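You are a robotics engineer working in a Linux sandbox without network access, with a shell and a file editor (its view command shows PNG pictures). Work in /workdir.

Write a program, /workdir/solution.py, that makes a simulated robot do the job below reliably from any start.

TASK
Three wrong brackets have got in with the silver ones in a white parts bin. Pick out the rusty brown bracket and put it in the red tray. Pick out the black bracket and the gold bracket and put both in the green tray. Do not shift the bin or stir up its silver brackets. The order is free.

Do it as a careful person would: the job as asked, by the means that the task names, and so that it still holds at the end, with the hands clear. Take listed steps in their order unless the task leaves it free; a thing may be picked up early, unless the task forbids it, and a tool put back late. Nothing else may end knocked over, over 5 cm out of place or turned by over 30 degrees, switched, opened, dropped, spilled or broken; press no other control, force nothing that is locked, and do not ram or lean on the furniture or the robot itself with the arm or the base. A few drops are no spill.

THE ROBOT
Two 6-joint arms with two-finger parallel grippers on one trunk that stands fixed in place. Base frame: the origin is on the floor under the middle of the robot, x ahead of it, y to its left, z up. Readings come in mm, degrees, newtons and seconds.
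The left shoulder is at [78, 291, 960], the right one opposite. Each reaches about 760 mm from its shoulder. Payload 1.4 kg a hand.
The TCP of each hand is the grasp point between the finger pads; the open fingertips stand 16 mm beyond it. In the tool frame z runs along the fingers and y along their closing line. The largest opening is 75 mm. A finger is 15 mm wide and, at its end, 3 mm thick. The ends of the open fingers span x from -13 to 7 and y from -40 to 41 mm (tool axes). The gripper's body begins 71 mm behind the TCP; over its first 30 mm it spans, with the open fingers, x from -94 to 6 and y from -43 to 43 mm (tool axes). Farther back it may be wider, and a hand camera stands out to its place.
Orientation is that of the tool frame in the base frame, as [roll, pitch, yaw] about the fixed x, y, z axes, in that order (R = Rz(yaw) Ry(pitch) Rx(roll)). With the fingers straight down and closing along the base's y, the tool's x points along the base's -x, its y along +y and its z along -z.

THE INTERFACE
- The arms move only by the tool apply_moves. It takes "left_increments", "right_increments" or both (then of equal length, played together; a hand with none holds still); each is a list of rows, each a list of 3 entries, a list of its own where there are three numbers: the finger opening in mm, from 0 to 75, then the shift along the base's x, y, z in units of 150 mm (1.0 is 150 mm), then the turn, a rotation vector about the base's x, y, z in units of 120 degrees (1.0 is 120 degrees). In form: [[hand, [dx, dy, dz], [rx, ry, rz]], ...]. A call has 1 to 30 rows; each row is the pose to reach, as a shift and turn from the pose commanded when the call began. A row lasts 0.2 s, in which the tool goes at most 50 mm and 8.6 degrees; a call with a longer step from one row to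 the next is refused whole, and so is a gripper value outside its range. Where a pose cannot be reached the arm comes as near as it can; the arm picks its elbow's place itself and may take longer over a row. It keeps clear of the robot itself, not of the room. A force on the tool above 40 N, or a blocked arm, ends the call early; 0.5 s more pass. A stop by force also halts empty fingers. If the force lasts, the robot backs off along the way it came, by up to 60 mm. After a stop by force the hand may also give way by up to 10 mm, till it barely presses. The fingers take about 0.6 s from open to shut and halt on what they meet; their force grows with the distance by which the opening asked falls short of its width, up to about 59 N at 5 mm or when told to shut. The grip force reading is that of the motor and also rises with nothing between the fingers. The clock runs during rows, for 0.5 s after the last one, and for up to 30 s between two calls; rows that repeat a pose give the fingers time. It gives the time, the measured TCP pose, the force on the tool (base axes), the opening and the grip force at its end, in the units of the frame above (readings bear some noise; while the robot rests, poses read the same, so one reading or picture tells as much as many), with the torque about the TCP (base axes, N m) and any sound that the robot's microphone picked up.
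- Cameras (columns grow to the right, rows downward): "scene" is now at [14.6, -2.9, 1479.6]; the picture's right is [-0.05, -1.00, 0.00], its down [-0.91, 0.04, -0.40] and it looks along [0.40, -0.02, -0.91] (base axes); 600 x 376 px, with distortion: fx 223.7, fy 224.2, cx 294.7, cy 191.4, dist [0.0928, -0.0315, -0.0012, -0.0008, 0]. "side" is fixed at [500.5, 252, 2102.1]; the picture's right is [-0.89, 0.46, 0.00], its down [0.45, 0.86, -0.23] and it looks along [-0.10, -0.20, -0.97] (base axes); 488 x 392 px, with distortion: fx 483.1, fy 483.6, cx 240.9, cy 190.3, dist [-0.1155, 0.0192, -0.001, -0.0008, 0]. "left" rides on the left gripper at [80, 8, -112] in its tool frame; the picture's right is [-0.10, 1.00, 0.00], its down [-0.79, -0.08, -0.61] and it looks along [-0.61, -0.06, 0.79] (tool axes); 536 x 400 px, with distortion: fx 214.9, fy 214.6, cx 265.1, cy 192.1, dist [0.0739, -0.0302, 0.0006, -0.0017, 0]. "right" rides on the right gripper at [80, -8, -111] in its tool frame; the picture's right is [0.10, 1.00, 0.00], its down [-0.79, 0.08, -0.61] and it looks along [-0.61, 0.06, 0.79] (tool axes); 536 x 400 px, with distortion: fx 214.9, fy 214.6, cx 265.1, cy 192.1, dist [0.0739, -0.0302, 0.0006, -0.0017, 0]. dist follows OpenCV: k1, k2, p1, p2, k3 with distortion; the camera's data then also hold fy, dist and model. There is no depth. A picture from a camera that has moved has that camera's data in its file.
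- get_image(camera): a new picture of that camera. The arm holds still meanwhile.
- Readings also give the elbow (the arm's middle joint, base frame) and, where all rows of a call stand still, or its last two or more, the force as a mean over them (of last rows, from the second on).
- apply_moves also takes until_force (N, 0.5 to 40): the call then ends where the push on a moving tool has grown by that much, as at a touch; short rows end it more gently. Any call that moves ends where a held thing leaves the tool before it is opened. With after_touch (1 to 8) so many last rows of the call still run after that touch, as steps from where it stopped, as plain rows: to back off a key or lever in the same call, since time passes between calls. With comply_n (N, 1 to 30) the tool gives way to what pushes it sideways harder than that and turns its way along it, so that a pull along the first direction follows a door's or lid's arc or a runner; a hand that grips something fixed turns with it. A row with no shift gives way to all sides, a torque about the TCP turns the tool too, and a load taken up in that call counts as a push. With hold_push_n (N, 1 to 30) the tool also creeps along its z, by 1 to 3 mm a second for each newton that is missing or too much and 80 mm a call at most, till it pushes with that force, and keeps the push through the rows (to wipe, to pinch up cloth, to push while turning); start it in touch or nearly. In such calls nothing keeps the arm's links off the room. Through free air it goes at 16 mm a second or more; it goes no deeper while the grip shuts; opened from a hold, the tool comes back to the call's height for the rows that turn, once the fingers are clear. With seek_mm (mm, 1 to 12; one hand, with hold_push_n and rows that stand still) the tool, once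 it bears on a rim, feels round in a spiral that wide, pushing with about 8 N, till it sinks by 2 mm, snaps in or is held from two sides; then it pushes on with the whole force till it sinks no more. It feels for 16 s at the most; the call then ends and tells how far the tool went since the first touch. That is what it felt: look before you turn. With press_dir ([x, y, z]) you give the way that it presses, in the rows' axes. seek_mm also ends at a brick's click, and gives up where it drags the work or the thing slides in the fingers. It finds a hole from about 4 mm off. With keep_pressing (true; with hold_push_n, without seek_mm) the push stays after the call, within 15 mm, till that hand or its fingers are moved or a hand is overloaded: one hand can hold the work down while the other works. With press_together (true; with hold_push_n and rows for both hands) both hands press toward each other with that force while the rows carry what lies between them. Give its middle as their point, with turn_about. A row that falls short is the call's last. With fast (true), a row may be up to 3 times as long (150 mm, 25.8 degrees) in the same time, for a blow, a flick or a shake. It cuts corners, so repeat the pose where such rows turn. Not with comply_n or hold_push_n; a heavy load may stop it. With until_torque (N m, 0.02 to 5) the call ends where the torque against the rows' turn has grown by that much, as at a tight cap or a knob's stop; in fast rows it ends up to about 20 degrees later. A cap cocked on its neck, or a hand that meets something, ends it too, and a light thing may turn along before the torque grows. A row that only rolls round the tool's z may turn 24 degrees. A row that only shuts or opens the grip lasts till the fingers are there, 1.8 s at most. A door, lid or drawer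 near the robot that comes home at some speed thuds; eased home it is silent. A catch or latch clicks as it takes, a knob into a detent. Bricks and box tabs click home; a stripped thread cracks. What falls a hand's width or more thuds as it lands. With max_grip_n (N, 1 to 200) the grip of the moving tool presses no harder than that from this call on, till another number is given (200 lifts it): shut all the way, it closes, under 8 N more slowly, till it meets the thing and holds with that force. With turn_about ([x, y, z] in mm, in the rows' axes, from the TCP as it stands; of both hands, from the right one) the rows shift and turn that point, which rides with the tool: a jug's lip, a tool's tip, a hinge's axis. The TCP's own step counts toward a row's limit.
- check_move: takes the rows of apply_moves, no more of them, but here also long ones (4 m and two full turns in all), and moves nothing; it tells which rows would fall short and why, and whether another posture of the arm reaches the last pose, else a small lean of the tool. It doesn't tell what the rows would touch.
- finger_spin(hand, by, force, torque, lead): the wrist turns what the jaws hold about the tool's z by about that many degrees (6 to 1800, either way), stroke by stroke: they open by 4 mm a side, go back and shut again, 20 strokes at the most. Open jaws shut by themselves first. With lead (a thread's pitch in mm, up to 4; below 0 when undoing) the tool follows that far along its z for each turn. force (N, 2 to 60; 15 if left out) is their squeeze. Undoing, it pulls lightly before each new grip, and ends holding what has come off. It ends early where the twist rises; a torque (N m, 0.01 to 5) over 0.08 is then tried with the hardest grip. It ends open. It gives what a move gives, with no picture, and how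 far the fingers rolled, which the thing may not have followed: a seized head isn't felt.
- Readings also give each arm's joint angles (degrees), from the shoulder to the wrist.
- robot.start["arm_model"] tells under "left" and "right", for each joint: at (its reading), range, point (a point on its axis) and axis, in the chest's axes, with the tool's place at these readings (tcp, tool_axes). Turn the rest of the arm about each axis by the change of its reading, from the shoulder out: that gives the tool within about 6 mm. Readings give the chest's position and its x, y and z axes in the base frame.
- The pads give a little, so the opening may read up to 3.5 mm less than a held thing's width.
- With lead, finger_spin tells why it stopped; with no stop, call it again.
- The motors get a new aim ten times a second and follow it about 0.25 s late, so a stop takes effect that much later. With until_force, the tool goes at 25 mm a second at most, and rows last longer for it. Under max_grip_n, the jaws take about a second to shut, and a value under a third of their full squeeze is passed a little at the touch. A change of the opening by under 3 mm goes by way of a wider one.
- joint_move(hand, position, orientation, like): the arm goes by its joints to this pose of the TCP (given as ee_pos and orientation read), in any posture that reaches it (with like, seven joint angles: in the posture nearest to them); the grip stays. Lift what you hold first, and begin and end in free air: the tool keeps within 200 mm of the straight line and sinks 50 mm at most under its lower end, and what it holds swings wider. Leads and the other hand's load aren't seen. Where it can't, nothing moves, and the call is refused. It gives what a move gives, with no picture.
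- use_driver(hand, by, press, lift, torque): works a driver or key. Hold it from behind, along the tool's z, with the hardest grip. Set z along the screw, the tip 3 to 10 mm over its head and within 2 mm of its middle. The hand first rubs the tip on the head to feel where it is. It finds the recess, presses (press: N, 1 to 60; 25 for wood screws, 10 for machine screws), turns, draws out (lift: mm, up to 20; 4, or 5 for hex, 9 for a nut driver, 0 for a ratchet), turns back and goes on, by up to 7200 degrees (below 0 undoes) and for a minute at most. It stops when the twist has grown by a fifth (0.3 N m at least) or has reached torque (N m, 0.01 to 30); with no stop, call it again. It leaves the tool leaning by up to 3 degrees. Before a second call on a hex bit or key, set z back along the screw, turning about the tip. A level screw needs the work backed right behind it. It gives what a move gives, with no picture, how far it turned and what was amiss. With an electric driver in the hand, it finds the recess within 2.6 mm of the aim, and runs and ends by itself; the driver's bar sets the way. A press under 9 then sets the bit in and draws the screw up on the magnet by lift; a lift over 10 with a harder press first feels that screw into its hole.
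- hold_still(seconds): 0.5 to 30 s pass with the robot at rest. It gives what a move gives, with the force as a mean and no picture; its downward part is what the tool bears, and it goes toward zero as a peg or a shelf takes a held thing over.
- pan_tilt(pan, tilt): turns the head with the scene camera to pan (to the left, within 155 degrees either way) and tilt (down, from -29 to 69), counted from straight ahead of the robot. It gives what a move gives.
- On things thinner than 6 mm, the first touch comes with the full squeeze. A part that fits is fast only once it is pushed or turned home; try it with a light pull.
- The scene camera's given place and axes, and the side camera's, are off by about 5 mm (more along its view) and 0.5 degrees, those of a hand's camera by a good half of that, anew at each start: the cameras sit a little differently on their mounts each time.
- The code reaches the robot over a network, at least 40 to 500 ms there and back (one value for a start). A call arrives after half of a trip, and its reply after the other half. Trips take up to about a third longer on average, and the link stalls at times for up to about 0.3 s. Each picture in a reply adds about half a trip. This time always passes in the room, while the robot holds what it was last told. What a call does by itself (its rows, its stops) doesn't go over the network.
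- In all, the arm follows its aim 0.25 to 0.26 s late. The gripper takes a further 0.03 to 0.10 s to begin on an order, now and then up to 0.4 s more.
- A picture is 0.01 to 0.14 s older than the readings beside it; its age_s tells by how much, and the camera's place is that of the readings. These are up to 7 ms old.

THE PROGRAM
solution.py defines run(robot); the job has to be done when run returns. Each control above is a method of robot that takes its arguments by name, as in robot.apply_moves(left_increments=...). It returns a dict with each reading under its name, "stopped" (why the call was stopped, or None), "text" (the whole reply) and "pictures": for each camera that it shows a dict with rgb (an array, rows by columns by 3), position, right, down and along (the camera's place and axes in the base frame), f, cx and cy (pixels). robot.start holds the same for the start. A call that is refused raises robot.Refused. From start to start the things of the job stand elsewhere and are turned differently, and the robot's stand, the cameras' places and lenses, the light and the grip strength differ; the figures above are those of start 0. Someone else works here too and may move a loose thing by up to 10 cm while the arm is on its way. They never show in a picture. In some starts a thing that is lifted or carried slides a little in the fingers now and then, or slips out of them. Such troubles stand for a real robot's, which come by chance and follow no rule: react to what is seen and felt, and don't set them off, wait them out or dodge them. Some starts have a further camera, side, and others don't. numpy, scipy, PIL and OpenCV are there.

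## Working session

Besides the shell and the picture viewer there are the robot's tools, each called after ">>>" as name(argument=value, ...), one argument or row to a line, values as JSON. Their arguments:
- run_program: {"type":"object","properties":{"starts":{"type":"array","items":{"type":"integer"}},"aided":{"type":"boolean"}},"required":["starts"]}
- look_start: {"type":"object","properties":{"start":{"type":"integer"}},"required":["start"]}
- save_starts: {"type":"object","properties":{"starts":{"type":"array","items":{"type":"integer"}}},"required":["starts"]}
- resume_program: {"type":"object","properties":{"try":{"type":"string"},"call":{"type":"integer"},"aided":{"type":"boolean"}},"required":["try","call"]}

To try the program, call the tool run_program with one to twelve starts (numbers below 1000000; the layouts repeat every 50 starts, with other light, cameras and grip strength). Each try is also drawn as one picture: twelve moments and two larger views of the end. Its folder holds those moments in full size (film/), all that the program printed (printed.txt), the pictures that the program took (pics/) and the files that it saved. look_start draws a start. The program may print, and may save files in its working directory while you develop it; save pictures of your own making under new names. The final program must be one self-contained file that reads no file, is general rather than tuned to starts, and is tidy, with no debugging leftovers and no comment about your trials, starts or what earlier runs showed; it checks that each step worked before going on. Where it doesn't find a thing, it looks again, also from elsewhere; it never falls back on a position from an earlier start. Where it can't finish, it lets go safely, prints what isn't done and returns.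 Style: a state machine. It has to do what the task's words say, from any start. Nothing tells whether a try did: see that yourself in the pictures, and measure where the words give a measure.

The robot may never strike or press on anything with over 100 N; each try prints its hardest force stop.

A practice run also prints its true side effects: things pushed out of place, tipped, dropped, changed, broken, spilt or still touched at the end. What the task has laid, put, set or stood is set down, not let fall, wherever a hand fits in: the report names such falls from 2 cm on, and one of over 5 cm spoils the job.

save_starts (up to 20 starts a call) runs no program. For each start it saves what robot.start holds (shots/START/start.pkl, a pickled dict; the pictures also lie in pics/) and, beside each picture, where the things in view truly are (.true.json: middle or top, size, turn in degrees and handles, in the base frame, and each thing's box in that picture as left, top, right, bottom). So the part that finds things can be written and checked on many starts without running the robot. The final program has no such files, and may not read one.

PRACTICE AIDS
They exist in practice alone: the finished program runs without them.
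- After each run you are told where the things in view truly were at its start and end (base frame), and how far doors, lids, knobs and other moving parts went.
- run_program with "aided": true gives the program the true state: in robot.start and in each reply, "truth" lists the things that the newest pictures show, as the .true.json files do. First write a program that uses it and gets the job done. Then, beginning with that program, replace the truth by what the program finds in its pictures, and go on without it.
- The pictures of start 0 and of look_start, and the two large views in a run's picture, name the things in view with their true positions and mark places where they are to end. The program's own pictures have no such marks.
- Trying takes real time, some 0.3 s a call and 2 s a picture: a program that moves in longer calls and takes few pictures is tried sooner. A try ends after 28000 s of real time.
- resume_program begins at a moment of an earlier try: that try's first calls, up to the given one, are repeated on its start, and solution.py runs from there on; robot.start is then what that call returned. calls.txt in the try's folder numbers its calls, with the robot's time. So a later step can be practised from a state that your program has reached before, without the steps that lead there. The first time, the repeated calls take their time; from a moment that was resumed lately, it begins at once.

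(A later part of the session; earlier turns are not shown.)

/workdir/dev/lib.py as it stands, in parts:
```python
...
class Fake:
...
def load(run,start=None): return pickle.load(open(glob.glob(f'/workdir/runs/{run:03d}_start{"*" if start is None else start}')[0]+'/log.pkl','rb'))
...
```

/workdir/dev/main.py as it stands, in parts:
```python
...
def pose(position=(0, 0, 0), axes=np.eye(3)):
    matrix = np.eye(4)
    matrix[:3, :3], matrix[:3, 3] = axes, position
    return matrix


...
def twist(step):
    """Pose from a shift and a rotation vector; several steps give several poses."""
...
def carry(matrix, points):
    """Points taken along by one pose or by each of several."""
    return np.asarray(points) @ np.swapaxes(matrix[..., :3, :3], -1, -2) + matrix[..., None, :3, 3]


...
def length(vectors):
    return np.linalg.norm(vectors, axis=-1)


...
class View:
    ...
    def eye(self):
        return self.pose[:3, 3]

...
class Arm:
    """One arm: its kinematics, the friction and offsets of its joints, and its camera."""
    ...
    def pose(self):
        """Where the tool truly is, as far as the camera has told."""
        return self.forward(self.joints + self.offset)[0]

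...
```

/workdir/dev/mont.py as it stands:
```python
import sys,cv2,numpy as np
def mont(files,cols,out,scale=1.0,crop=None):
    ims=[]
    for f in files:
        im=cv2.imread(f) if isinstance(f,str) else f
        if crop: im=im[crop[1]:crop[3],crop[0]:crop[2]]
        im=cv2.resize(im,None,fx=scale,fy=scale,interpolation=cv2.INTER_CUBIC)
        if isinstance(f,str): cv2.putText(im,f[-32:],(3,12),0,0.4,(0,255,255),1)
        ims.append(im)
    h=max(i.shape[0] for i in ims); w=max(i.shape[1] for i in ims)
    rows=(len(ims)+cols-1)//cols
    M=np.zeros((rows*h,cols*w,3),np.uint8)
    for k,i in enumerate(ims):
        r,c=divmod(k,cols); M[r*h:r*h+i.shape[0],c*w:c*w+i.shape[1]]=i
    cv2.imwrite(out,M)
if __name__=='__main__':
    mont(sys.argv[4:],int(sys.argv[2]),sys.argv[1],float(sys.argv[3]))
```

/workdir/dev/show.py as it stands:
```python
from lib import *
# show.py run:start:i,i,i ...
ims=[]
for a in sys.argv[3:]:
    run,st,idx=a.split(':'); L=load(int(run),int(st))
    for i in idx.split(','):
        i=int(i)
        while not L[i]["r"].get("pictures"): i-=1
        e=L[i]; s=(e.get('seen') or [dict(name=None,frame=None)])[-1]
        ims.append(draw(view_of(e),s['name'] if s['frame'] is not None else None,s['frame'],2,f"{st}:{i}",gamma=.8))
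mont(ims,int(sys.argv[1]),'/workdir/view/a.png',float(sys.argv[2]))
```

```bash
cd /workdir && cut -c1-200 runs/028_start210/trace.txt | sed -n 1,70p
```

```text
[1 t=0.0] survey None None w=None
      1 move left to [ 278.0  328.2 1020.0] err [-1.1  0.6  0.9  0.7 -0.4  0.3] trail [-0.35, -0.69, 0.62, 0.06, -0.2, -0.12]
      2 move right to [ 269.3 -367.1 1020.0] err [-0.9  1.8  0.7  0.0 -0.9 -0.1] trail [-0.28, -0.34, 0.28, 0.34, -0.1, 0.12]
[5 t=8.9] choose None None w=None
      5 move left to [ 272.9  354.8 1020.0] err [ 1.6 -0.3 -1.5  0.0 -0.4  0.0] trail [-0.33, 0.35, -0.41, -0.21, -0.3, 0.05]
[6 t=12.1] scout rusty right w=75.3
      7 move right to [502.0 -14.8 965.1] err [ 1.7  1.1 -0.2 -0.2 -0.4 -0.3] trail [0.03, 0.47, -0.08, -0.23, -0.14, 0.08]
    8 bin NOT MEASURED
      9 move right to [494.5 -34.4 998.3] err [ 0.5 -1.0 -1.8 -0.1 -0.0 -0.2] trail [0.2, -0.64, 0.06, -0.03, 0.05, 0.17]
    10 bin NOT MEASURED
      12 move right to [487.8 -20.3 974.3] err [-0.3 -0.6 -2.5  0.0  0.2  0.1] trail [-0.13, -0.35, -0.81, 0.43, -0.1, 0.36]
    13 bin NOT MEASURED
      14 move right to [ 440.6  -55.8 1005.8] err [ 0.6  0.4 -2.1 -0.1  0.2 -0.1] trail [0.14, -0.84, 0.17, -0.02, 0.09, 0.12]
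    15 bin NOT MEASURED
[16 t=53.9] choose rusty right w=22.8
[16 t=53.9] survey rusty right w=22.8
      16 move right to [ 276.1 -340.1 1020.0] err [-0.2 -1.0  0.8 -0.2 -0.8  0.1] trail [-0.04, -0.49, 0.23, 0.32, -0.01, 0.39]
[19 t=64.1] choose rusty None w=None
      19 move right to [ 278.6 -277.4 1020.0] err [ 0.2  1.3 -2.2  0.3 -0.1  0.1] trail [0.04, 0.21, 0.05, 0.02, 0.09, 0.31]
[20 t=67.1] scout rusty left w=75.0
      21 move left to [481.4 260.8 978.1] err [ 0.4  1.6  0.4  0.2 -0.0 -0.1] trail [0.32, 0.51, -0.19, 0.09, 0.03, 0.36]
    22 bin NOT MEASURED
      23 move left to [482.5 260.3 978.3] err [-0.6 -0.2 -1.4  0.1  0.1  0.0] trail [0.17, -0.68, 0.12, -0.05, 0.07, 0.15]
    24 bin NOT MEASURED
      26 move left to [ 428.9  257.3 1013.6] err [-0.6 -0.5 -0.4 -0.2 -0.2 -0.2] trail [-0.28, -0.34, -0.28, 0.28, -0.15, 0.33]
    27 bin NOT MEASURED
      28 move left to [ 392.8  270.6 1013.2] err [-0.3 -0.7  1.0  0.1  0.1 -0.1] trail [0.03, -0.65, 0.49, -0.43, -0.01, 0.17]
    29 bin NOT MEASURED
[30 t=105.0] choose rusty left w=22.5
[30 t=105.0] survey rusty left w=22.5
      30 move left to [ 241.4  424.1 1020.0] err [-0.9  1.4  1.0  0.4 -0.6  0.2] trail [0.11, -0.56, 0.53, 0.02, -0.01, 0.41]
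[33 t=116.2] choose rusty None w=None
      33 move left to [ -14.2  506.9 1020.0] err [ 1.1 -2.3  0.6  0.8  0.4  0.2] trail [-0.24, 0.23, -0.17, -0.16, -0.11, -0.02]
[34 t=123.0] scout rusty right w=22.8
  !! 34 apply_moves None [('right hand out of reach, approached as far as the arm can', 'row 25 (row 25: the arm would meet the other arm; short by 10.0 mm and 1.0 degrees)')] 
[35 t=129.1] back_off rusty right w=22.8
[35 t=129.1] choose rusty right w=22.8
[35 t=129.1] scout rusty right w=22.8
  !! 35 apply_moves None [('right hand out of reach, approached as far as the arm can', 'row 1 (row 1: the arm would meet the other arm; short by 16.0 mm and 2.0 degrees)')] 
[36 t=130.5] back_off rusty right w=22.8
[36 t=130.5] choose rusty right w=22.8
[36 t=130.5] scout rusty right w=22.8
  !! 36 apply_moves None [('right hand out of reach, approached as far as the arm can', 'row 1 (row 1: the arm would meet the other arm; short by 16.0 mm and 2.0 degrees)')] 
[37 t=131.7] back_off rusty right w=22.8
[37 t=131.7] choose rusty right w=22.8
[37 t=131.7] scout rusty right w=22.8
  !! 37 apply_moves None [('right hand out of reach, approached as far as the arm can', 'row 1 (row 1: the arm would meet the other arm; short by 15.0 mm and 2.0 degrees)')] 
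[38 t=132.9] back_off rusty right w=22.8
[38 t=132.9] choose rusty right w=22.8
[38 t=132.9] scout rusty right w=22.8
  !! 38 apply_moves None [('right hand out of reach, approached as far as the arm can', 'row 1 (row 1: the arm would meet the other arm; short by 16.0 mm and 2.0 degrees)')] 
[39 t=134.2] back_off rusty right w=22.8
[39 t=134.2] choose rusty right w=22.8
[39 t=134.2] scout rusty right w=22.8
  !! 39 apply_moves None [('right hand out of reach, approached as far as the arm can', 'row 1 (row 1: the arm would meet the other arm; short by 15.0 mm and 2.0 degrees)')] 
[40 t=135.5] back_off rusty right w=22.8
[40 t=135.5] choose rusty right w=22.8
      40 move right to [ 242.0 -177.0 1020.0] err [-2.0  0.4 -2.3  0.3 -0.5  0.2] trail [-0.47, -0.2, -0.74, 0.83, -0.0, 0.17]
[41 t=140.7] scout gold left w=22.5
[41 t=140.7] choose gold left w=22.5
[41 t=140.7] scout gold right w=22.8
  !! 41 apply_moves None [('right hand out of reach, approached as far as the arm can', 'row 20 (row 20: the arm would meet the other arm; short by 12.0 mm and 1.0 degrees)')] 
[42 t=145.8] back_off gold right w=22.8
[42 t=145.8] choose gold right w=22.8
[42 t=145.8] scout gold right w=22.8
  !! 42 apply_moves None [('right hand out of reach, approached as far as the arm can', 'row 1 (row 1: the arm would meet the other arm; short by 16.0 mm and 1.0 degrees)')] 
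[43 t=147.1] give_up gold right w=22.8
[43 t=147.1] finish gold right w=22.8
      43 move right to [ 242.0 -177.0 1020.0] err [-0.5  0.5 -1.7  0.3 -0.5  0.2] trail [-0.44, -0.35, -0.42, 0.9, 0.0, 0.29]
```

```bash
cd /workdir && grep -n "" runs/028_start215/trace.txt | cut -d: -f2- | awk '/^\[5[0-9] /{p=1} /^\[83 /{p=0} p' | cut -c1-200; export OMP_NUM_THREADS=1 OPENBLAS_NUM_THREADS=1; python - <<'EOF'
import sys; sys.path.insert(0,'dev')
from lib import *
L=load(28,215)
last={}
for i,e in enumerate(L):
    r=e['r']
    for t in r.get('truth') or []:
        if t['name'] in('white parts bin','black bracket') and i<100:
            c=np.round(t['centre']).tolist()
            if c!=last.get(t['name']): print(i,e['call'],t['name'],c); last[t['name']]=c
    if 58<=i<=74 and 'left_joint angles' in r: print(i,e['call'],r['left_joint angles'],r['left_ee_pos'],r['left_contact_force'],r.get('stopped'))
print(L[0]['r']['arm_model']['left']['range'])
EOF
python dev/show.py 3 0.7 28:215:60,62,64,69,71,73
```

```text
[53 t=108.6] set_down gold left w=13.3
      53 move left to [562.6 289.2 815.2] err [-0.8 -0.5 -0.6  0.2  0.3 -0.1] trail [-0.19, 0.39, 0.25, -0.48, -0.28, 0.36]
      54 move left to [562.6 289.2 806.2] err [ 0.3 -0.2  2.1 -0.0 -0.2  0.1] trail [-0.08, 0.76, 0.13, -0.26, -0.09, 0.22]
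    55 green q=0.94 moved [-2.6  0.9  0.2] offset [-0.0  0.2  0.1  2.7 -0.1 -0.3] tool [560.7 289.5 807.9]
[57 t=114.8] locate gold left w=23.5
      57 move left to [560.3 289.6 887.6] err [-0.0  0.2  2.7 -0.2 -0.1  0.1] trail [-0.01, -0.41, -0.15, 0.04, 0.01, 0.19]
      58 move left to [558.1 266.4 887.6] err [ -4.8   0.7 -10.3   0.0   1.8   0.1] trail [0.12, -0.27, -1.15, 0.05, 0.3, 0.26]
    59 green q=0.90 moved [16.1 -5.0 -0.2] offset [ 0.0  1.2  0.6  1.7 -0.6 -0.2] tool [554.1 265.5 866.4]
      gold in green: [(317, 0.4, [20.0, -1.0, -19.5], 100, 1.0), (323, 0.41, [20.0, -1.0, -19.5], 100, 1.0)]
[60 t=120.5] choose gold left w=23.5
      60 move left to [554.1 265.5 887.0] err [32.5 -2.0 -3.1 -0.4 -7.9  0.1] trail [0.1, 0.93, -2.95, 9.33, 0.17, 0.17]
[61 t=123.7] scout black left w=23.5
[61 t=123.7] locate black left w=23.5
      61 move left to [460.7  85.4 948.8] err [ 16.7  -0.4 -35.7  -0.5  -1.5  -0.1] trail [0.88, -3.19, -4.17, 8.34, 0.05, 1.15]
    62 bin q=0.26 moved [-9.4 -4.2 -0.1] offset [ 0.0  1.3  0.7  1.8 -0.4 -0.3] tool [477.0  86.0 912.0]
      black in bin: [(535, 0.53, [-28.0, 5.8, -21.5], 0, 1.0), (570, 0.57, [-29.5, 5.8, -21.5], 0, 1.0)]
[63 t=128.5] approach black left w=23.5
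      63 move left to [443.6  71.7 873.3] err [ 12.6  -0.3 -36.6  -0.3  -1.0  -0.4] trail [0.97, -3.5, -2.34, 7.51, 0.34, 1.38]
[64 t=135.5] confirm black left w=23.5
    64 bin NOT MEASURED
[65 t=135.5] choose black left w=23.5
      65 move left to [456.2  71.4 887.6] err [ 12.0  -5.8 -34.0  -0.5  -1.8  -0.8] trail [0.96, -4.41, -3.83, 8.32, 0.15, 1.2]
[66 t=139.2] scout black left w=23.5
      66 move left to [468.2  65.6 887.8] err [ 12.1  -6.2 -30.2  -0.7  -2.0  -1.1] trail [0.97, -3.98, -3.85, 8.39, 0.14, 1.39]
[67 t=141.2] locate black left w=23.5
      67 move left to [480.3  59.3 887.9] err [ 12.0  -6.9 -28.8  -0.8  -2.1  -0.8] trail [0.91, -3.88, -3.82, 8.25, 0.06, 1.1]
      68 move left to [467.5  72.7 952.1] err [ 14.1  -1.3 -32.8  -0.6  -2.1   0.1] trail [0.39, 0.83, -9.89, 10.67, -0.38, 0.64]
    69 bin q=0.87 moved [13.2  3.5  0.4] offset [ 0.0  0.2  0.1  3.2  0.2 -0.4] tool [479.5  74.2 929.7]
      black in bin: [(704, 0.85, [-22.8, -1.0, -21.5], -176, 1.0), (648, 0.79, [-21.2, -1.0, -21.9], 6, 0.9)]
[70 t=145.6] approach black left w=23.5
      70 move left to [459.6  67.9 873.2] err [ 14.1  -3.4 -33.9  -0.5  -1.4  -0.2] trail [0.76, -3.47, -1.61, 7.04, 0.19, 0.96]
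[71 t=152.6] confirm black left w=23.5
    71 bin q=0.77 moved [-2.0 -1.4 -0.1] offset [ 0.0  0.2  0.1  3.6  0.1 -0.5] tool [472.4  64.9 839.5]
      black in bin: [(942, 0.76, [-10.0, -4.8, -21.5], -16, 1.0), (936, 0.73, [-8.5, -5.5, -21.5], -20, 1.0)]
[72 t=152.6] grasp black left w=23.5
      72 move left to [457.6  66.6 850.3] err [ 19.3  -4.6 -11.4  -1.2  -3.7  -0.5] trail [0.82, -2.78, -0.71, 6.9, -0.34, 1.41]
    73 bin q=0.78 moved [ 1.3 -0.5  0.0] offset [ 0.0  0.1  0.1  3.6  0.2 -0.6] tool [477.5  62.1 839.7]
    steer bin 11.0 False [ 18.5  -4.0 -10.6  -1.1  -3.8  -0.5]
[74 t=156.2] choose black left w=23.5
      74 move left to [477.5  62.1 887.9] err [ 13.3  -7.5 -26.0  -1.1  -2.2  -1.0] trail [0.85, -4.06, -3.51, 8.18, -0.15, 1.25]
[75 t=158.9] scout black left w=23.4
      75 move left to [490.8  54.6 888.2] err [ 12.6  -8.2 -20.5  -1.3  -2.5  -0.7] trail [0.76, -3.64, -3.46, 7.89, -0.11, 0.85]
[76 t=160.6] locate black left w=23.4
      76 move left to [503.4  46.4 888.4] err [ 12.2  -7.3 -18.5  -1.4  -2.8  -0.7] trail [0.74, -3.12, -4.11, 8.37, -0.05, 1.01]
      77 move left to [463.9  82.9 948.8] err [ 13.7  -0.4 -27.4  -0.5  -2.3  -0.1] trail [0.5, -2.68, -6.33, 9.2, -0.43, 0.98]
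    78 bin q=0.82 moved [7.3 1.3 1.4] offset [ 0.0  0.2  0.1  3.6  0.4 -0.6] tool [477.6  83.1 920.6]
      black in bin: [(671, 0.86, [-22.8, -2.5, -21.5], 166, 1.0), (620, 0.79, [-20.5, -3.2, -21.9], -12, 0.9)]
[79 t=165.9] approach black left w=23.4
      79 move left to [466.4  67.0 873.3] err [ 13.5  -3.4 -33.5  -1.0  -1.5  -0.3] trail [0.92, -3.31, -2.41, 7.72, 0.47, 0.96]
[80 t=173.1] confirm black left w=23.4
    80 bin q=0.76 moved [-2.6 -3.3 -0.3] offset [ 0.0  0.2  0.1  3.7  0.0 -0.5] tool [478.9  62.9 839.6]
      black in bin: [(907, 0.75, [-12.2, -3.2, -21.9], 176, 0.9), (913, 0.68, [-9.2, -4.0, -21.5], -4, 1.0), (733, 0.47, [0.5, -6.2, -21.5], -40, 1.0)]
[81 t=173.1] grasp black left w=23.4
      81 move left to [463.9  63.8 850.3] err [ 18.0  -3.6 -11.5  -1.3  -3.5  -0.3] trail [0.95, -3.24, -1.2, 7.16, -0.07, 1.28]
    82 bin q=0.76 moved [ 0.8 -0.3 -0.0] offset [ 0.0  0.1  0.1  3.7  0.1 -0.6] tool [482.1  60.4 839.3]
    steer bin 11.0 False [ 17.5  -3.0 -11.0  -1.2  -3.6  -0.3]
0 start black bracket [476.0, 70.0, 824.0]
0 start white parts bin [500.0, 70.0, 813.0]
58 apply_moves [3.7, 62.6, 0.0, 31.6, 74.6, 90.0, 0.6] [565.7, 266.3, 879.0] [-4.1, -0.5, -2.1] None
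60 apply_moves [3.8, 64.5, 0.0, 24.0, 72.4, 90.1, 0.7] [597.5, 264.3, 898.5] [-26.3, 1.5, -10.1] None
61 apply_moves [24.5, 32.6, 0.0, 75.9, 46.3, 89.4, 26.3] [488.0, 81.9, 927.5] [7.7, -3.3, 2.2] None
63 apply_moves [31.1, 36.6, 0.0, 86.2, 35.0, 100.6, 29.4] [468.8, 64.8, 851.5] [-2.1, 1.0, 0.3] None
65 apply_moves black bracket [478.0, 69.0, 825.0]
65 apply_moves [31.1, 36.6, 0.0, 82.5, 36.8, 100.8, 28.4] [480.2, 59.3, 869.1] [-0.4, 0.1, -2.0] None
66 apply_moves [31.1, 37.5, 0.0, 80.5, 35.6, 100.8, 27.3] [492.1, 53.2, 873.7] [0.4, -0.4, -1.7] None
67 apply_moves [31.1, 38.6, 0.0, 79.0, 33.6, 100.9, 26.3] [503.9, 46.4, 876.0] [-3.8, 1.4, -0.9] None
68 apply_moves [26.0, 46.8, 0.0, 49.2, 68.2, 90.2, 27.0] [492.0, 67.2, 933.3] [-2.3, 0.7, 1.2] None
70 apply_moves [30.8, 41.5, 0.0, 79.6, 37.3, 101.4, 33.6] [486.0, 56.2, 844.3] [0.1, 1.3, 2.0] None
72 apply_moves black bracket [479.0, 68.0, 825.0]
72 apply_moves white parts bin [501.0, 70.0, 813.0]
72 apply_moves [31.1, 40.4, 0.0, 82.2, 33.1, 102.1, 33.4] [490.3, 53.3, 844.4] [-0.3, 0.5, 6.2] None
74 apply_moves black bracket [486.0, 64.0, 825.0]
74 apply_moves white parts bin [507.0, 68.0, 813.0]
74 apply_moves [31.1, 40.2, 0.0, 77.8, 35.1, 101.8, 32.4] [503.4, 45.9, 867.3] [-0.6, 1.9, -1.4] None
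81 apply_moves white parts bin [507.0, 67.0, 813.0]
83 apply_moves black bracket [487.0, 64.0, 825.0]
83 apply_moves white parts bin [508.0, 67.0, 813.0]
92 apply_moves black bracket [490.0, 62.0, 825.0]
92 apply_moves white parts bin [512.0, 65.0, 813.0]
[[-148.0, 173.0], [-88.0, 118.0], [0.0, 0.0], [2.0, 175.0], [-88.0, 88.0], [2.0, 178.0], [-118.0, 118.0]]
```

View /workdir/view/a.png

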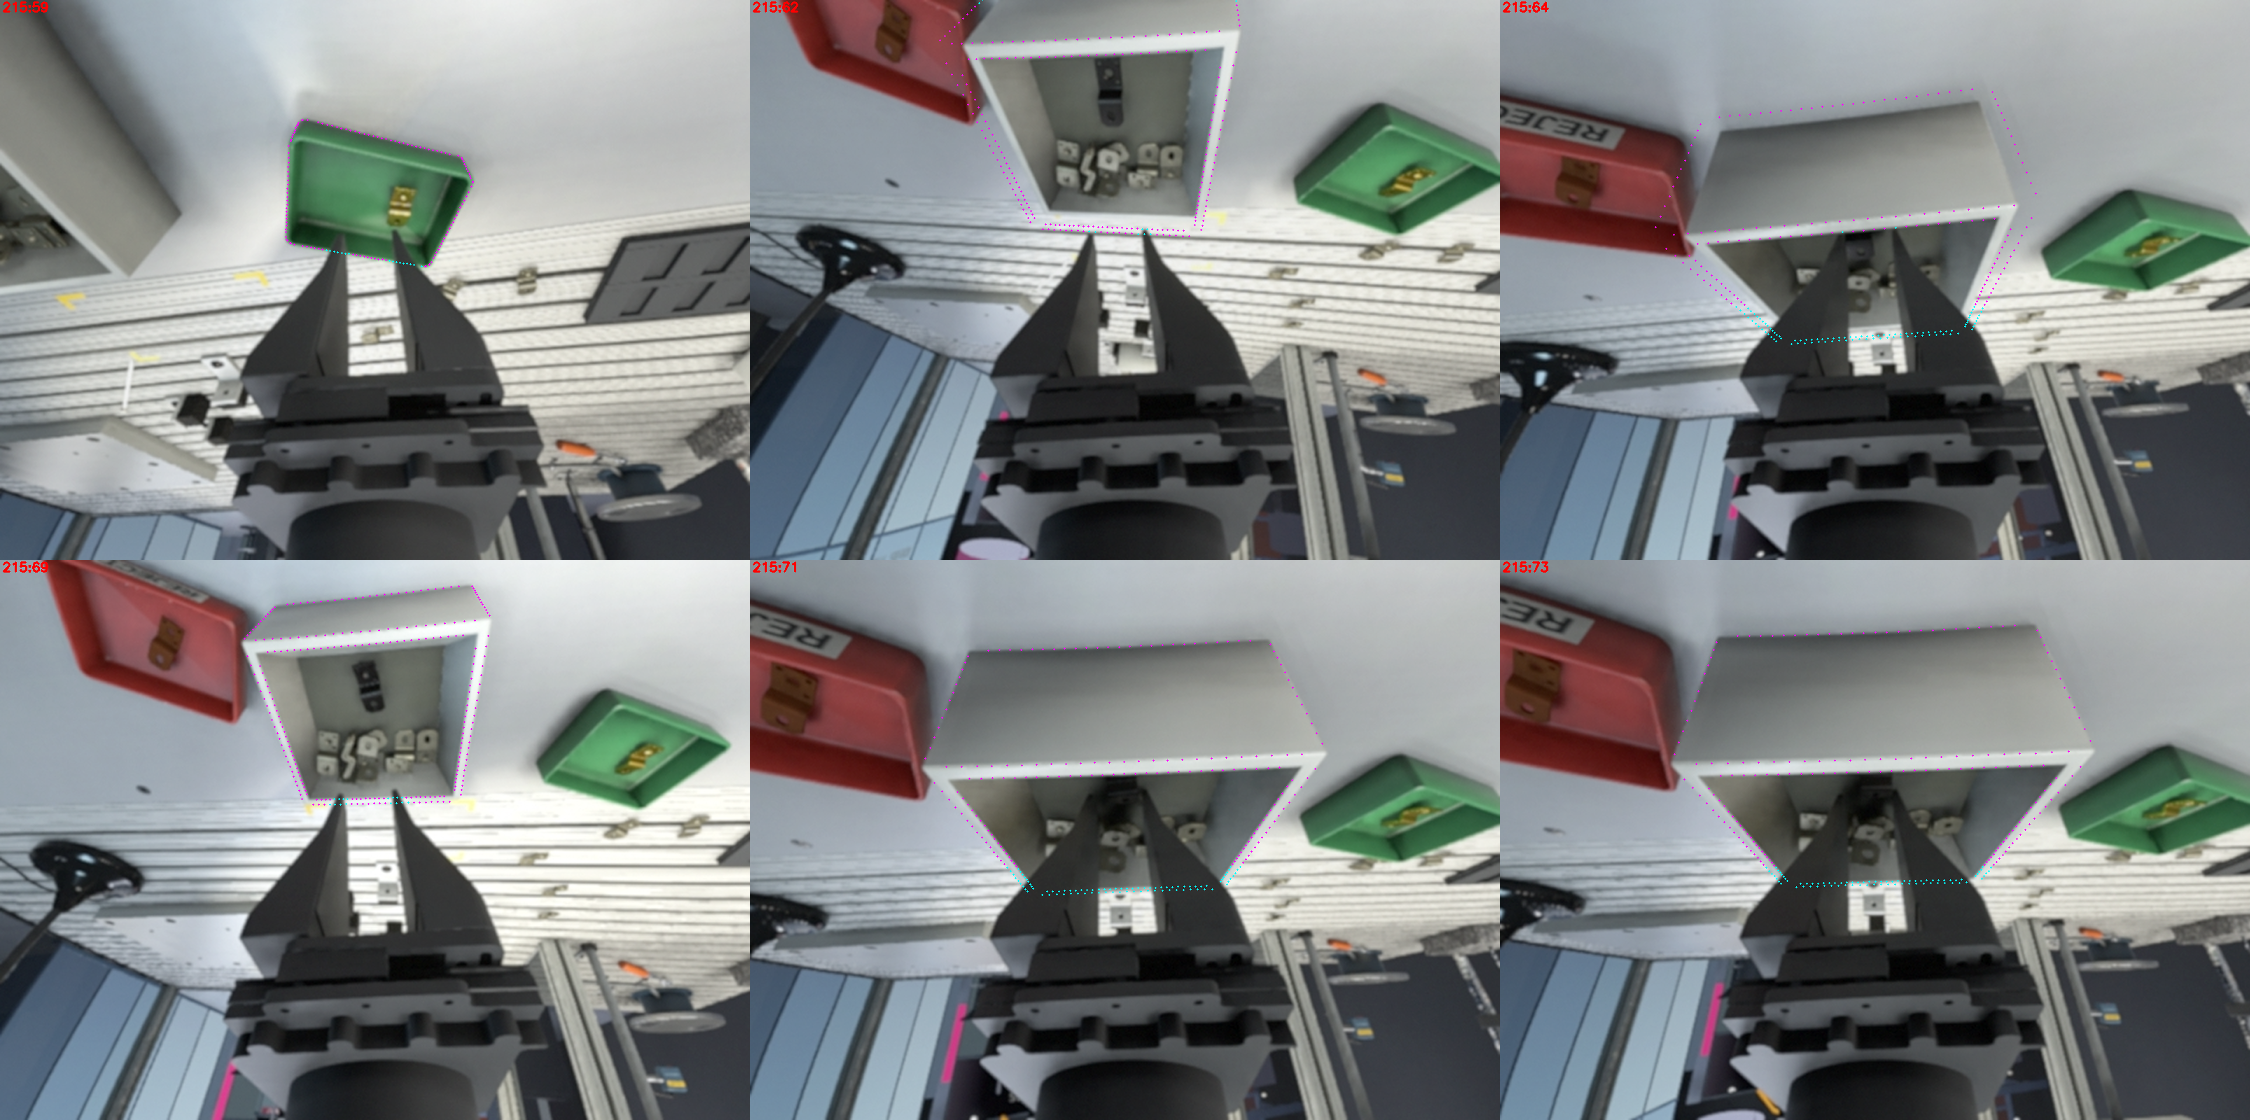

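```bash
cd /workdir && export OMP_NUM_THREADS=1 OPENBLAS_NUM_THREADS=1; python - <<'EOF'
import sys; sys.path.insert(0,'dev')
from lib import *
L=load(28,215)
for i in (54,56,57,58,60,61):
    e=L[i]; r=e['r']
    rows=e['kw']['left_increments']
    print(i,len(rows),'keys',[k for k in r if not k.startswith(('left_','right_','chest','head'))])
    for row in (rows if i in (58,60) else rows[-1:]): print('    ',row[0],np.array(row[1])*150,np.array(row[2])*120)
    print('   ',r['left_joint angles'],r['left_ee_pos'],r['left_orientation'],r['left_contact_force'],r['clock'])
print(L[60]['r']['text'][:1500])
print(L[58]['r']['text'][:600])
EOF
```

```text
54 4 keys ['stopped', 'text', 'clock', "left joints allow a turn about the tool's z of", 'truth', 'pictures']
     0.0 [-0.06  0.00 -9.00] [-0.00 -0.00  0.00]
    [0.8, 50.2, 0.0, 71.5, 36.3, 84.9, -14.7] [573.2, 289.4, 811.9] [179.1, 22.5, 163.4] [0.6, -0.5, 1.8] 112.7
56 4 keys ['stopped', 'text', 'clock', "left joints allow a turn about the tool's z of", 'truth', 'pictures']
     23.0 [0.00 0.00 0.00] [0.00 0.00 0.00]
    [0.8, 50.2, 0.0, 71.8, 36.1, 84.9, -14.7] [572.8, 289.5, 810.9] [179.0, 22.5, 163.4] [-0.2, 0.1, 0.9] 114.8
57 10 keys ['stopped', 'text', 'clock', "left joints allow a turn about the tool's z of", 'truth', 'pictures']
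     23.0 [ 1.78 -0.09 93.66] [-0.05 -1.32  0.09]
    [0.7, 45.8, 0.0, 60.4, 51.7, 84.8, -14.5] [572.4, 289.7, 894.3] [179.2, 22.7, 163.6] [7.8, 0.2, 0.5] 118.3
58 7 keys ['stopped', 'text', 'clock', "left joints allow a turn about the tool's z of", 'truth', 'pictures']
     23.0 [-1.46 -3.48 -8.17] [0.10 2.49 1.97]
     23.0 [ -2.14 -12.01  -9.83] [0.24 6.02 6.54]
     23.0 [ -3.04 -20.51 -11.48] [ 0.75  9.32 11.13]
     23.0 [ -3.49 -24.03 -12.17] [ 1.07 10.62 13.03]
     23.0 [ -3.43 -23.03 -12.17] [ 1.46 10.56 11.79]
     23.0 [ -3.49 -24.03 -12.17] [ 1.07 10.62 13.03]
     23.0 [ -3.49 -24.03 -12.17] [ 1.07 10.62 13.03]
    [3.7, 62.6, 0.0, 31.6, 74.6, 90.0, 0.6] [565.7, 266.3, 879.0] [-179.9, 11.2, 176.9] [-4.1, -0.5, -2.1] 120.5
60 4 keys ['stopped', 'text', 'clock', "left joints allow a turn about the tool's z of", 'truth', 'pictures']
     23.0 [-3.34  0.23  3.78] [0.07 0.97 0.00]
     23.0 [-3.86  1.27 14.01] [ 0.33  0.77 -1.27]
     23.0 [-3.93  0.27 14.00] [ 0.05  0.78 -0.00]
     23.0 [-3.93  0.27 14.00] [ 0.05  0.78 -0.00]
    [3.8, 64.5, 0.0, 24.0, 72.4, 90.1, 0.7] [597.5, 264.3, 898.5] [-179.9, 19.1, 177.0] [-26.3, 1.5, -10.1] 123.7
61 15 keys ['stopped', 'text', 'clock', "left joints allow a turn about the tool's z of", 'truth', 'pictures']
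     23.0 [ -95.72 -184.38   66.05] [-11.74  -9.32   3.68]
    [24.5, 32.6, 0.0, 75.9, 46.3, 89.4, 26.3] [488.0, 81.9, 927.5] [-167.7, 22.1, -175.9] [7.7, -3.3, 2.2] 128.5
clock: 123.7
left_ee_pos: [597.5, 264.3, 898.5]
left_orientation: [-179.9, 19.1, 177.0]
left_contact_force: [-26.3, 1.5, -10.1]
left_torque: [-0.1, -1.12, -0.03]
left_grip_width: 23.5
left_grip_force: 0.0
left_joint angles: [3.8, 64.5, 0.0, 24.0, 72.4, 90.1, 0.7]
left_elbow: [320.4, 284.0, 1073.9]
right_ee_pos: [276.2, -307.5, 1020.6]
right_orientation: [-179.6, 0.4, 178.2]
right_contact_force: [0.7, 0.0, 0.7]
right_torque: [0.04, -0.01, 0.04]
right_grip_width: 75.2
right_grip_force: 0.1
right_joint angles: [-1.7, -2.3, 0.0, 97.5, 84.4, 90.5, 0.1]
right_elbow: [67.9, -301.6, 1221.9]
left joints allow a turn about the tool's z of: [120.0, -120.0]
chest position: [0.1, 0.0, 960.0]
chest axes: [[1.0, 0.0, 0.0], [0.0, 1.0, 0.0], [0.0, 0.0, 1.0]]
head pan, tilt: [15.4, 57.0]
clock: 120.5
left_ee_pos: [565.7, 266.3, 879.0]
left_orientation: [-179.9, 11.2, 176.9]
left_contact_force: [-4.1, -0.5, -2.1]
left_torque: [-0.07, 0.01, -0.03]
left_grip_width: 23.5
left_grip_force: 0.1
left_joint angles: [3.7, 62.6, 0.0, 31.6, 74.6, 90.0, 0.6]
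left_elbow: [313.2, 283.1, 1081.0]
right_ee_pos: [276.2, -307.4, 1020.6]
right_orientation: [-179.6, 0.4, 178.2]
right_contact_force: [-0.1, 0.0, -0.2]
right_torque: [0.0, 0.0, 0.04]
right_grip_width: 75.2
right_grip_force: 0.1
right_joint angles: [-1.7, -2.3, 0.0, 97.5, 84.4, 90.4, 0.1]
right_elbow: [67.9, -301.6, 1221.9]
left joints 
```

```bash
cd /workdir && export OMP_NUM_THREADS=1 OPENBLAS_NUM_THREADS=1; sed -n 55,63p runs/028_start215/calls.txt; python - <<'EOF'
import sys; sys.path.insert(0,'dev')
from lib import *
L=load(28,215)
arm=Arm(Fake(L[0]['r']),'left')
print(arm.points,arm.axes,arm.rest)
for el in (2,5,10,15,20,24,28,32,40,50):
    j=np.array([0,60,el,70,90,0.]); 
    # wrist point
    fr=np.eye(4)
    for i in range(3):
        fr=fr@pose(arm.points[i])@twist((j[i]-arm.rest[i])*np.r_[0,0,0,arm.axes[i]])@pose(-arm.points[i])
    w=carry(fr,[arm.points[3]])[0]; s=arm.points[1]; d=w-s; d=d-arm.axes[1]*(d@arm.axes[1])
    print(el,length(d))
# how near the elbow came to straight in all logged runs
out=[]
for d in sorted(glob.glob('/workdir/runs/0[12][0-9]_start*/log.pkl')):
    run=int(d.split('/')[-2][:3])
    if run<12: continue
    M=pickle.load(open(d,'rb'))
    el=[(e['r'][s+'_joint angles'][3],s,i) for i,e in enumerate(M) for s in('left','right') if s+'_joint angles' in e['r']]
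    out.append((min(el),d.split('/')[-2]))
out.sort()
print(out[:16])
EOF
cat > /workdir/solution.py <<'EOF'
import numpy as np
def show(tag, r):
    print(tag, r["clock"], r["left_joint angles"], r["left_ee_pos"], r["left_orientation"], r["left_contact_force"], r["stopped"], [k for k in r if "reach" in k])
def run(robot):
    rows = [[23.0, (np.array(a) / 150).tolist(), (np.array(b) / 120).tolist()] for a, b in
            [([-3.34, .23, 3.78], [.07, .97, 0]), ([-3.86, 1.27, 14.01], [.33, .77, -1.27]), ([-3.93, .27, 14.0], [.05, .78, 0]), ([-3.93, .27, 14.0], [.05, .78, 0])]]
    print(robot.check_move(left_increments=rows)["text"][:600])
    show("move", robot.apply_moves(left_increments=rows))
    for i in range(3):
        show("hold", robot.hold_still(seconds=0.5))
    print(robot.check_move(left_increments=[[23.0, [0, 0, 0], [0, 0, 0]]])["text"][:600])
    show("zero", robot.apply_moves(left_increments=[[23.0, [0, 0, 0], [0, 0, 0]]] * 3))
    show("back", robot.apply_moves(left_increments=[[23.0, [-0.15 * k, 0, 0.1 * k], [0, 0, 0]] for k in (1, 2, 3, 4, 4, 4)]))
EOF
```

```text
55 112.9 s get_image
56 114.8 s apply_moves
57 118.3 s apply_moves
58 120.5 s apply_moves
59 120.7 s get_image
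60 123.7 s apply_moves
61 128.5 s apply_moves
62 128.8 s get_image
63 135.5 s apply_moves
[[  60.16  299.99  919.10]
 [  78.16  291.28  960.00]
 [ 105.46  278.08 1222.30]
 [ 332.03  168.73 1239.70]
 [ 368.03  151.43 1166.00]
 [ 332.73  168.53 1130.40]] [[ 0.00  0.00 -1.00]
 [ 0.43  0.90  0.00]
 [ 0.43  0.90  0.00]
 [ 0.43  0.90  0.00]
 [ 0.90 -0.43  0.01]
 [-0.01  0.00  1.00]] [25.75  6.58 93.21 79.86 90.14 25.75]
2 478.99134258804986
5 478.8408676944703
10 477.90059498533293
15 476.1210195580217
20 473.5286360555232
24 470.8873791108055
28 467.7564000332889
32 464.148854137102
40 455.55437966991985
50 442.34402860040313
[((19.0, 'right', 19), '022_start46'), ((19.4, 'right', 252), '014_start23'), ((22.9, 'left', 57), '023_start105'), ((23.5, 'right', 14), '015_start77'), ((23.5, 'right', 20), '019_start96'), ((24.0, 'left', 60), '028_start215'), ((24.2, 'left', 96), '015_start84'), ((25.1, 'left', 76), '025_start116'), ((25.6, 'right', 27), '023_start101'), ((26.8, 'left', 46), '023_start102'), ((28.3, 'right', 143), '014_start21'), ((28.4, 'left', 92), '017_start34'), ((28.9, 'left', 79), '012_start5'), ((29.0, 'left', 98), '016_start23'), ((29.0, 'right', 6), '019_start95'), ((29.6, 'left', 69), '017_start31')]
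```

>>> resume_program(
  try="028_start215",
  call=59,
)

```text
start 215: the program ran to its end; ended at 129 s after 8 calls; force stops 0; side effects: none; picture: runs/029_start215/film.png
truly, at the start (base frame, mm): black bracket middle [476.0, 70.0, 824.0], turned 0.0 degrees; pass tray middle [563.0, 270.0, 794.0], turned 68.0 degrees; yellow zinc bracket middle [476.0, 43.0, 824.0], turned 0.0 degrees; rusty bracket middle [476.0, 97.0, 824.0], turned 0.0 degrees; reject tray middle [453.0, -74.0, 794.0], turned -115.0 degrees; steel bracket middle [524.0, 107.0, 824.0], turned -179.0 degrees; white parts bin middle [500.0, 70.0, 813.0], turned -90.0 degrees; steel bracket middle [528.0, 91.0, 824.0], turned 177.0 degrees; steel bracket middle [517.0, 62.0, 824.0], turned 117.0 degrees; steel bracket middle [525.0, 62.0, 827.0], turned 165.0 degrees; steel bracket middle [522.0, 51.0, 829.0], turned 153.0 degrees; steel bracket middle [524.0, 31.0, 826.0], turned -13.0 degrees; steel bracket middle [523.0, 48.0, 829.0], turned 153.0 degrees; steel bracket middle [535.0, 76.0, 826.0], turned -93.0 degrees; steel bracket middle [542.0, 53.0, 831.0], turned 85.0 degrees
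truly, at the end (base frame, mm): black bracket middle [476.0, 70.0, 824.0], turned 0.0 degrees; pass tray middle [563.0, 270.0, 794.0], turned 68.0 degrees; yellow zinc bracket middle [572.0, 289.0, 788.0], turned -17.0 degrees; rusty bracket middle [457.0, -77.0, 788.0], turned -46.0 degrees; reject tray middle [453.0, -74.0, 794.0], turned -115.0 degrees; steel bracket middle [524.0, 107.0, 824.0], turned -179.0 degrees; steel bracket middle [528.0, 91.0, 824.0], turned 177.0 degrees; steel bracket middle [535.0, 76.0, 826.0], turned -93.0 degrees; steel bracket middle [671.0, 323.0, 784.0], turned -26.0 degrees; steel bracket middle [525.0, 62.0, 827.0], turned 165.0 degrees; steel bracket middle [517.0, 62.0, 824.0], turned 118.0 degrees; steel bracket middle [542.0, 53.0, 831.0], turned 86.0 degrees; steel bracket middle [522.0, 51.0, 829.0], turned 153.0 degrees; white parts bin middle [500.0, 70.0, 813.0], turned -90.0 degrees; steel bracket middle [523.0, 48.0, 829.0], turned 153.0 degrees; steel bracket middle [671.0, 390.0, 783.0], turned 8.0 degrees
every row is in reach
move 121.1 [3.8, 64.0, 0.0, 25.5, 72.5, 90.2, 0.6] [592.9, 265.0, 895.9] [-180.0, 18.0, 176.9] [-35.4, 2.6, -12.2] None []
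hold 122.9 [3.7, 66.9, 0.0, 25.6, 72.2, 90.2, 0.6] [590.0, 265.5, 869.7] [179.9, 15.3, 176.9] [8.4, 0.0, -1.0] None []
hold 124.2 [3.7, 66.9, 0.0, 25.6, 72.3, 90.2, 0.6] [590.0, 265.5, 869.9] [179.9, 15.3, 176.9] [8.9, -0.4, -1.5] None []
hold 125.4 [3.7, 66.8, 0.0, 25.6, 72.3, 90.2, 0.6] [590.0, 265.5, 870.0] [179.9, 15.3, 176.9] [8.7, -0.1, 0.0] None []
every row is in reach
zero 126.9 [3.7, 66.8, 0.0, 25.6, 72.3, 90.2, 0.6] [590.0, 265.4, 870.2] [179.9, 15.3, 176.9] [9.0, -0.7, -1.9] None []
back 128.8 [4.3, 35.0, 0.0, 68.5, 62.7, 90.3, 1.0] [497.0, 267.1, 933.6] [180.0, 13.8, 176.7] [10.9, -0.4, 2.1] None []
```

```bash
cd /workdir; ls; cat build.sh; wc -l src/*; diff -rq src src_ok22
```

```text
build.sh
dev
final_24.py.txt
pics
runs
shots
solution.py
src
src_ok13
src_ok15
src_ok19
src_ok22
src_old3
start0
view
#!/bin/bash
# build.sh dev [fault file] | final
cd /workdir
cat src/[a-y]_*.py > solution.py
if [ "$1" = dev ]; then cat src/z_dev.py $2 >> solution.py; fi
python -c "import ast;ast.parse(open('solution.py').read())" && wc -l solution.py
  105 src/a_geometry.py
  121 src/b_models.py
  129 src/c_view.py
  214 src/d_arm.py
   93 src/e_find.py
  116 src/f_bracket.py
  123 src/g_plan.py
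  408 src/h_job.py
  104 src/z_dev.py
 1413 total
```

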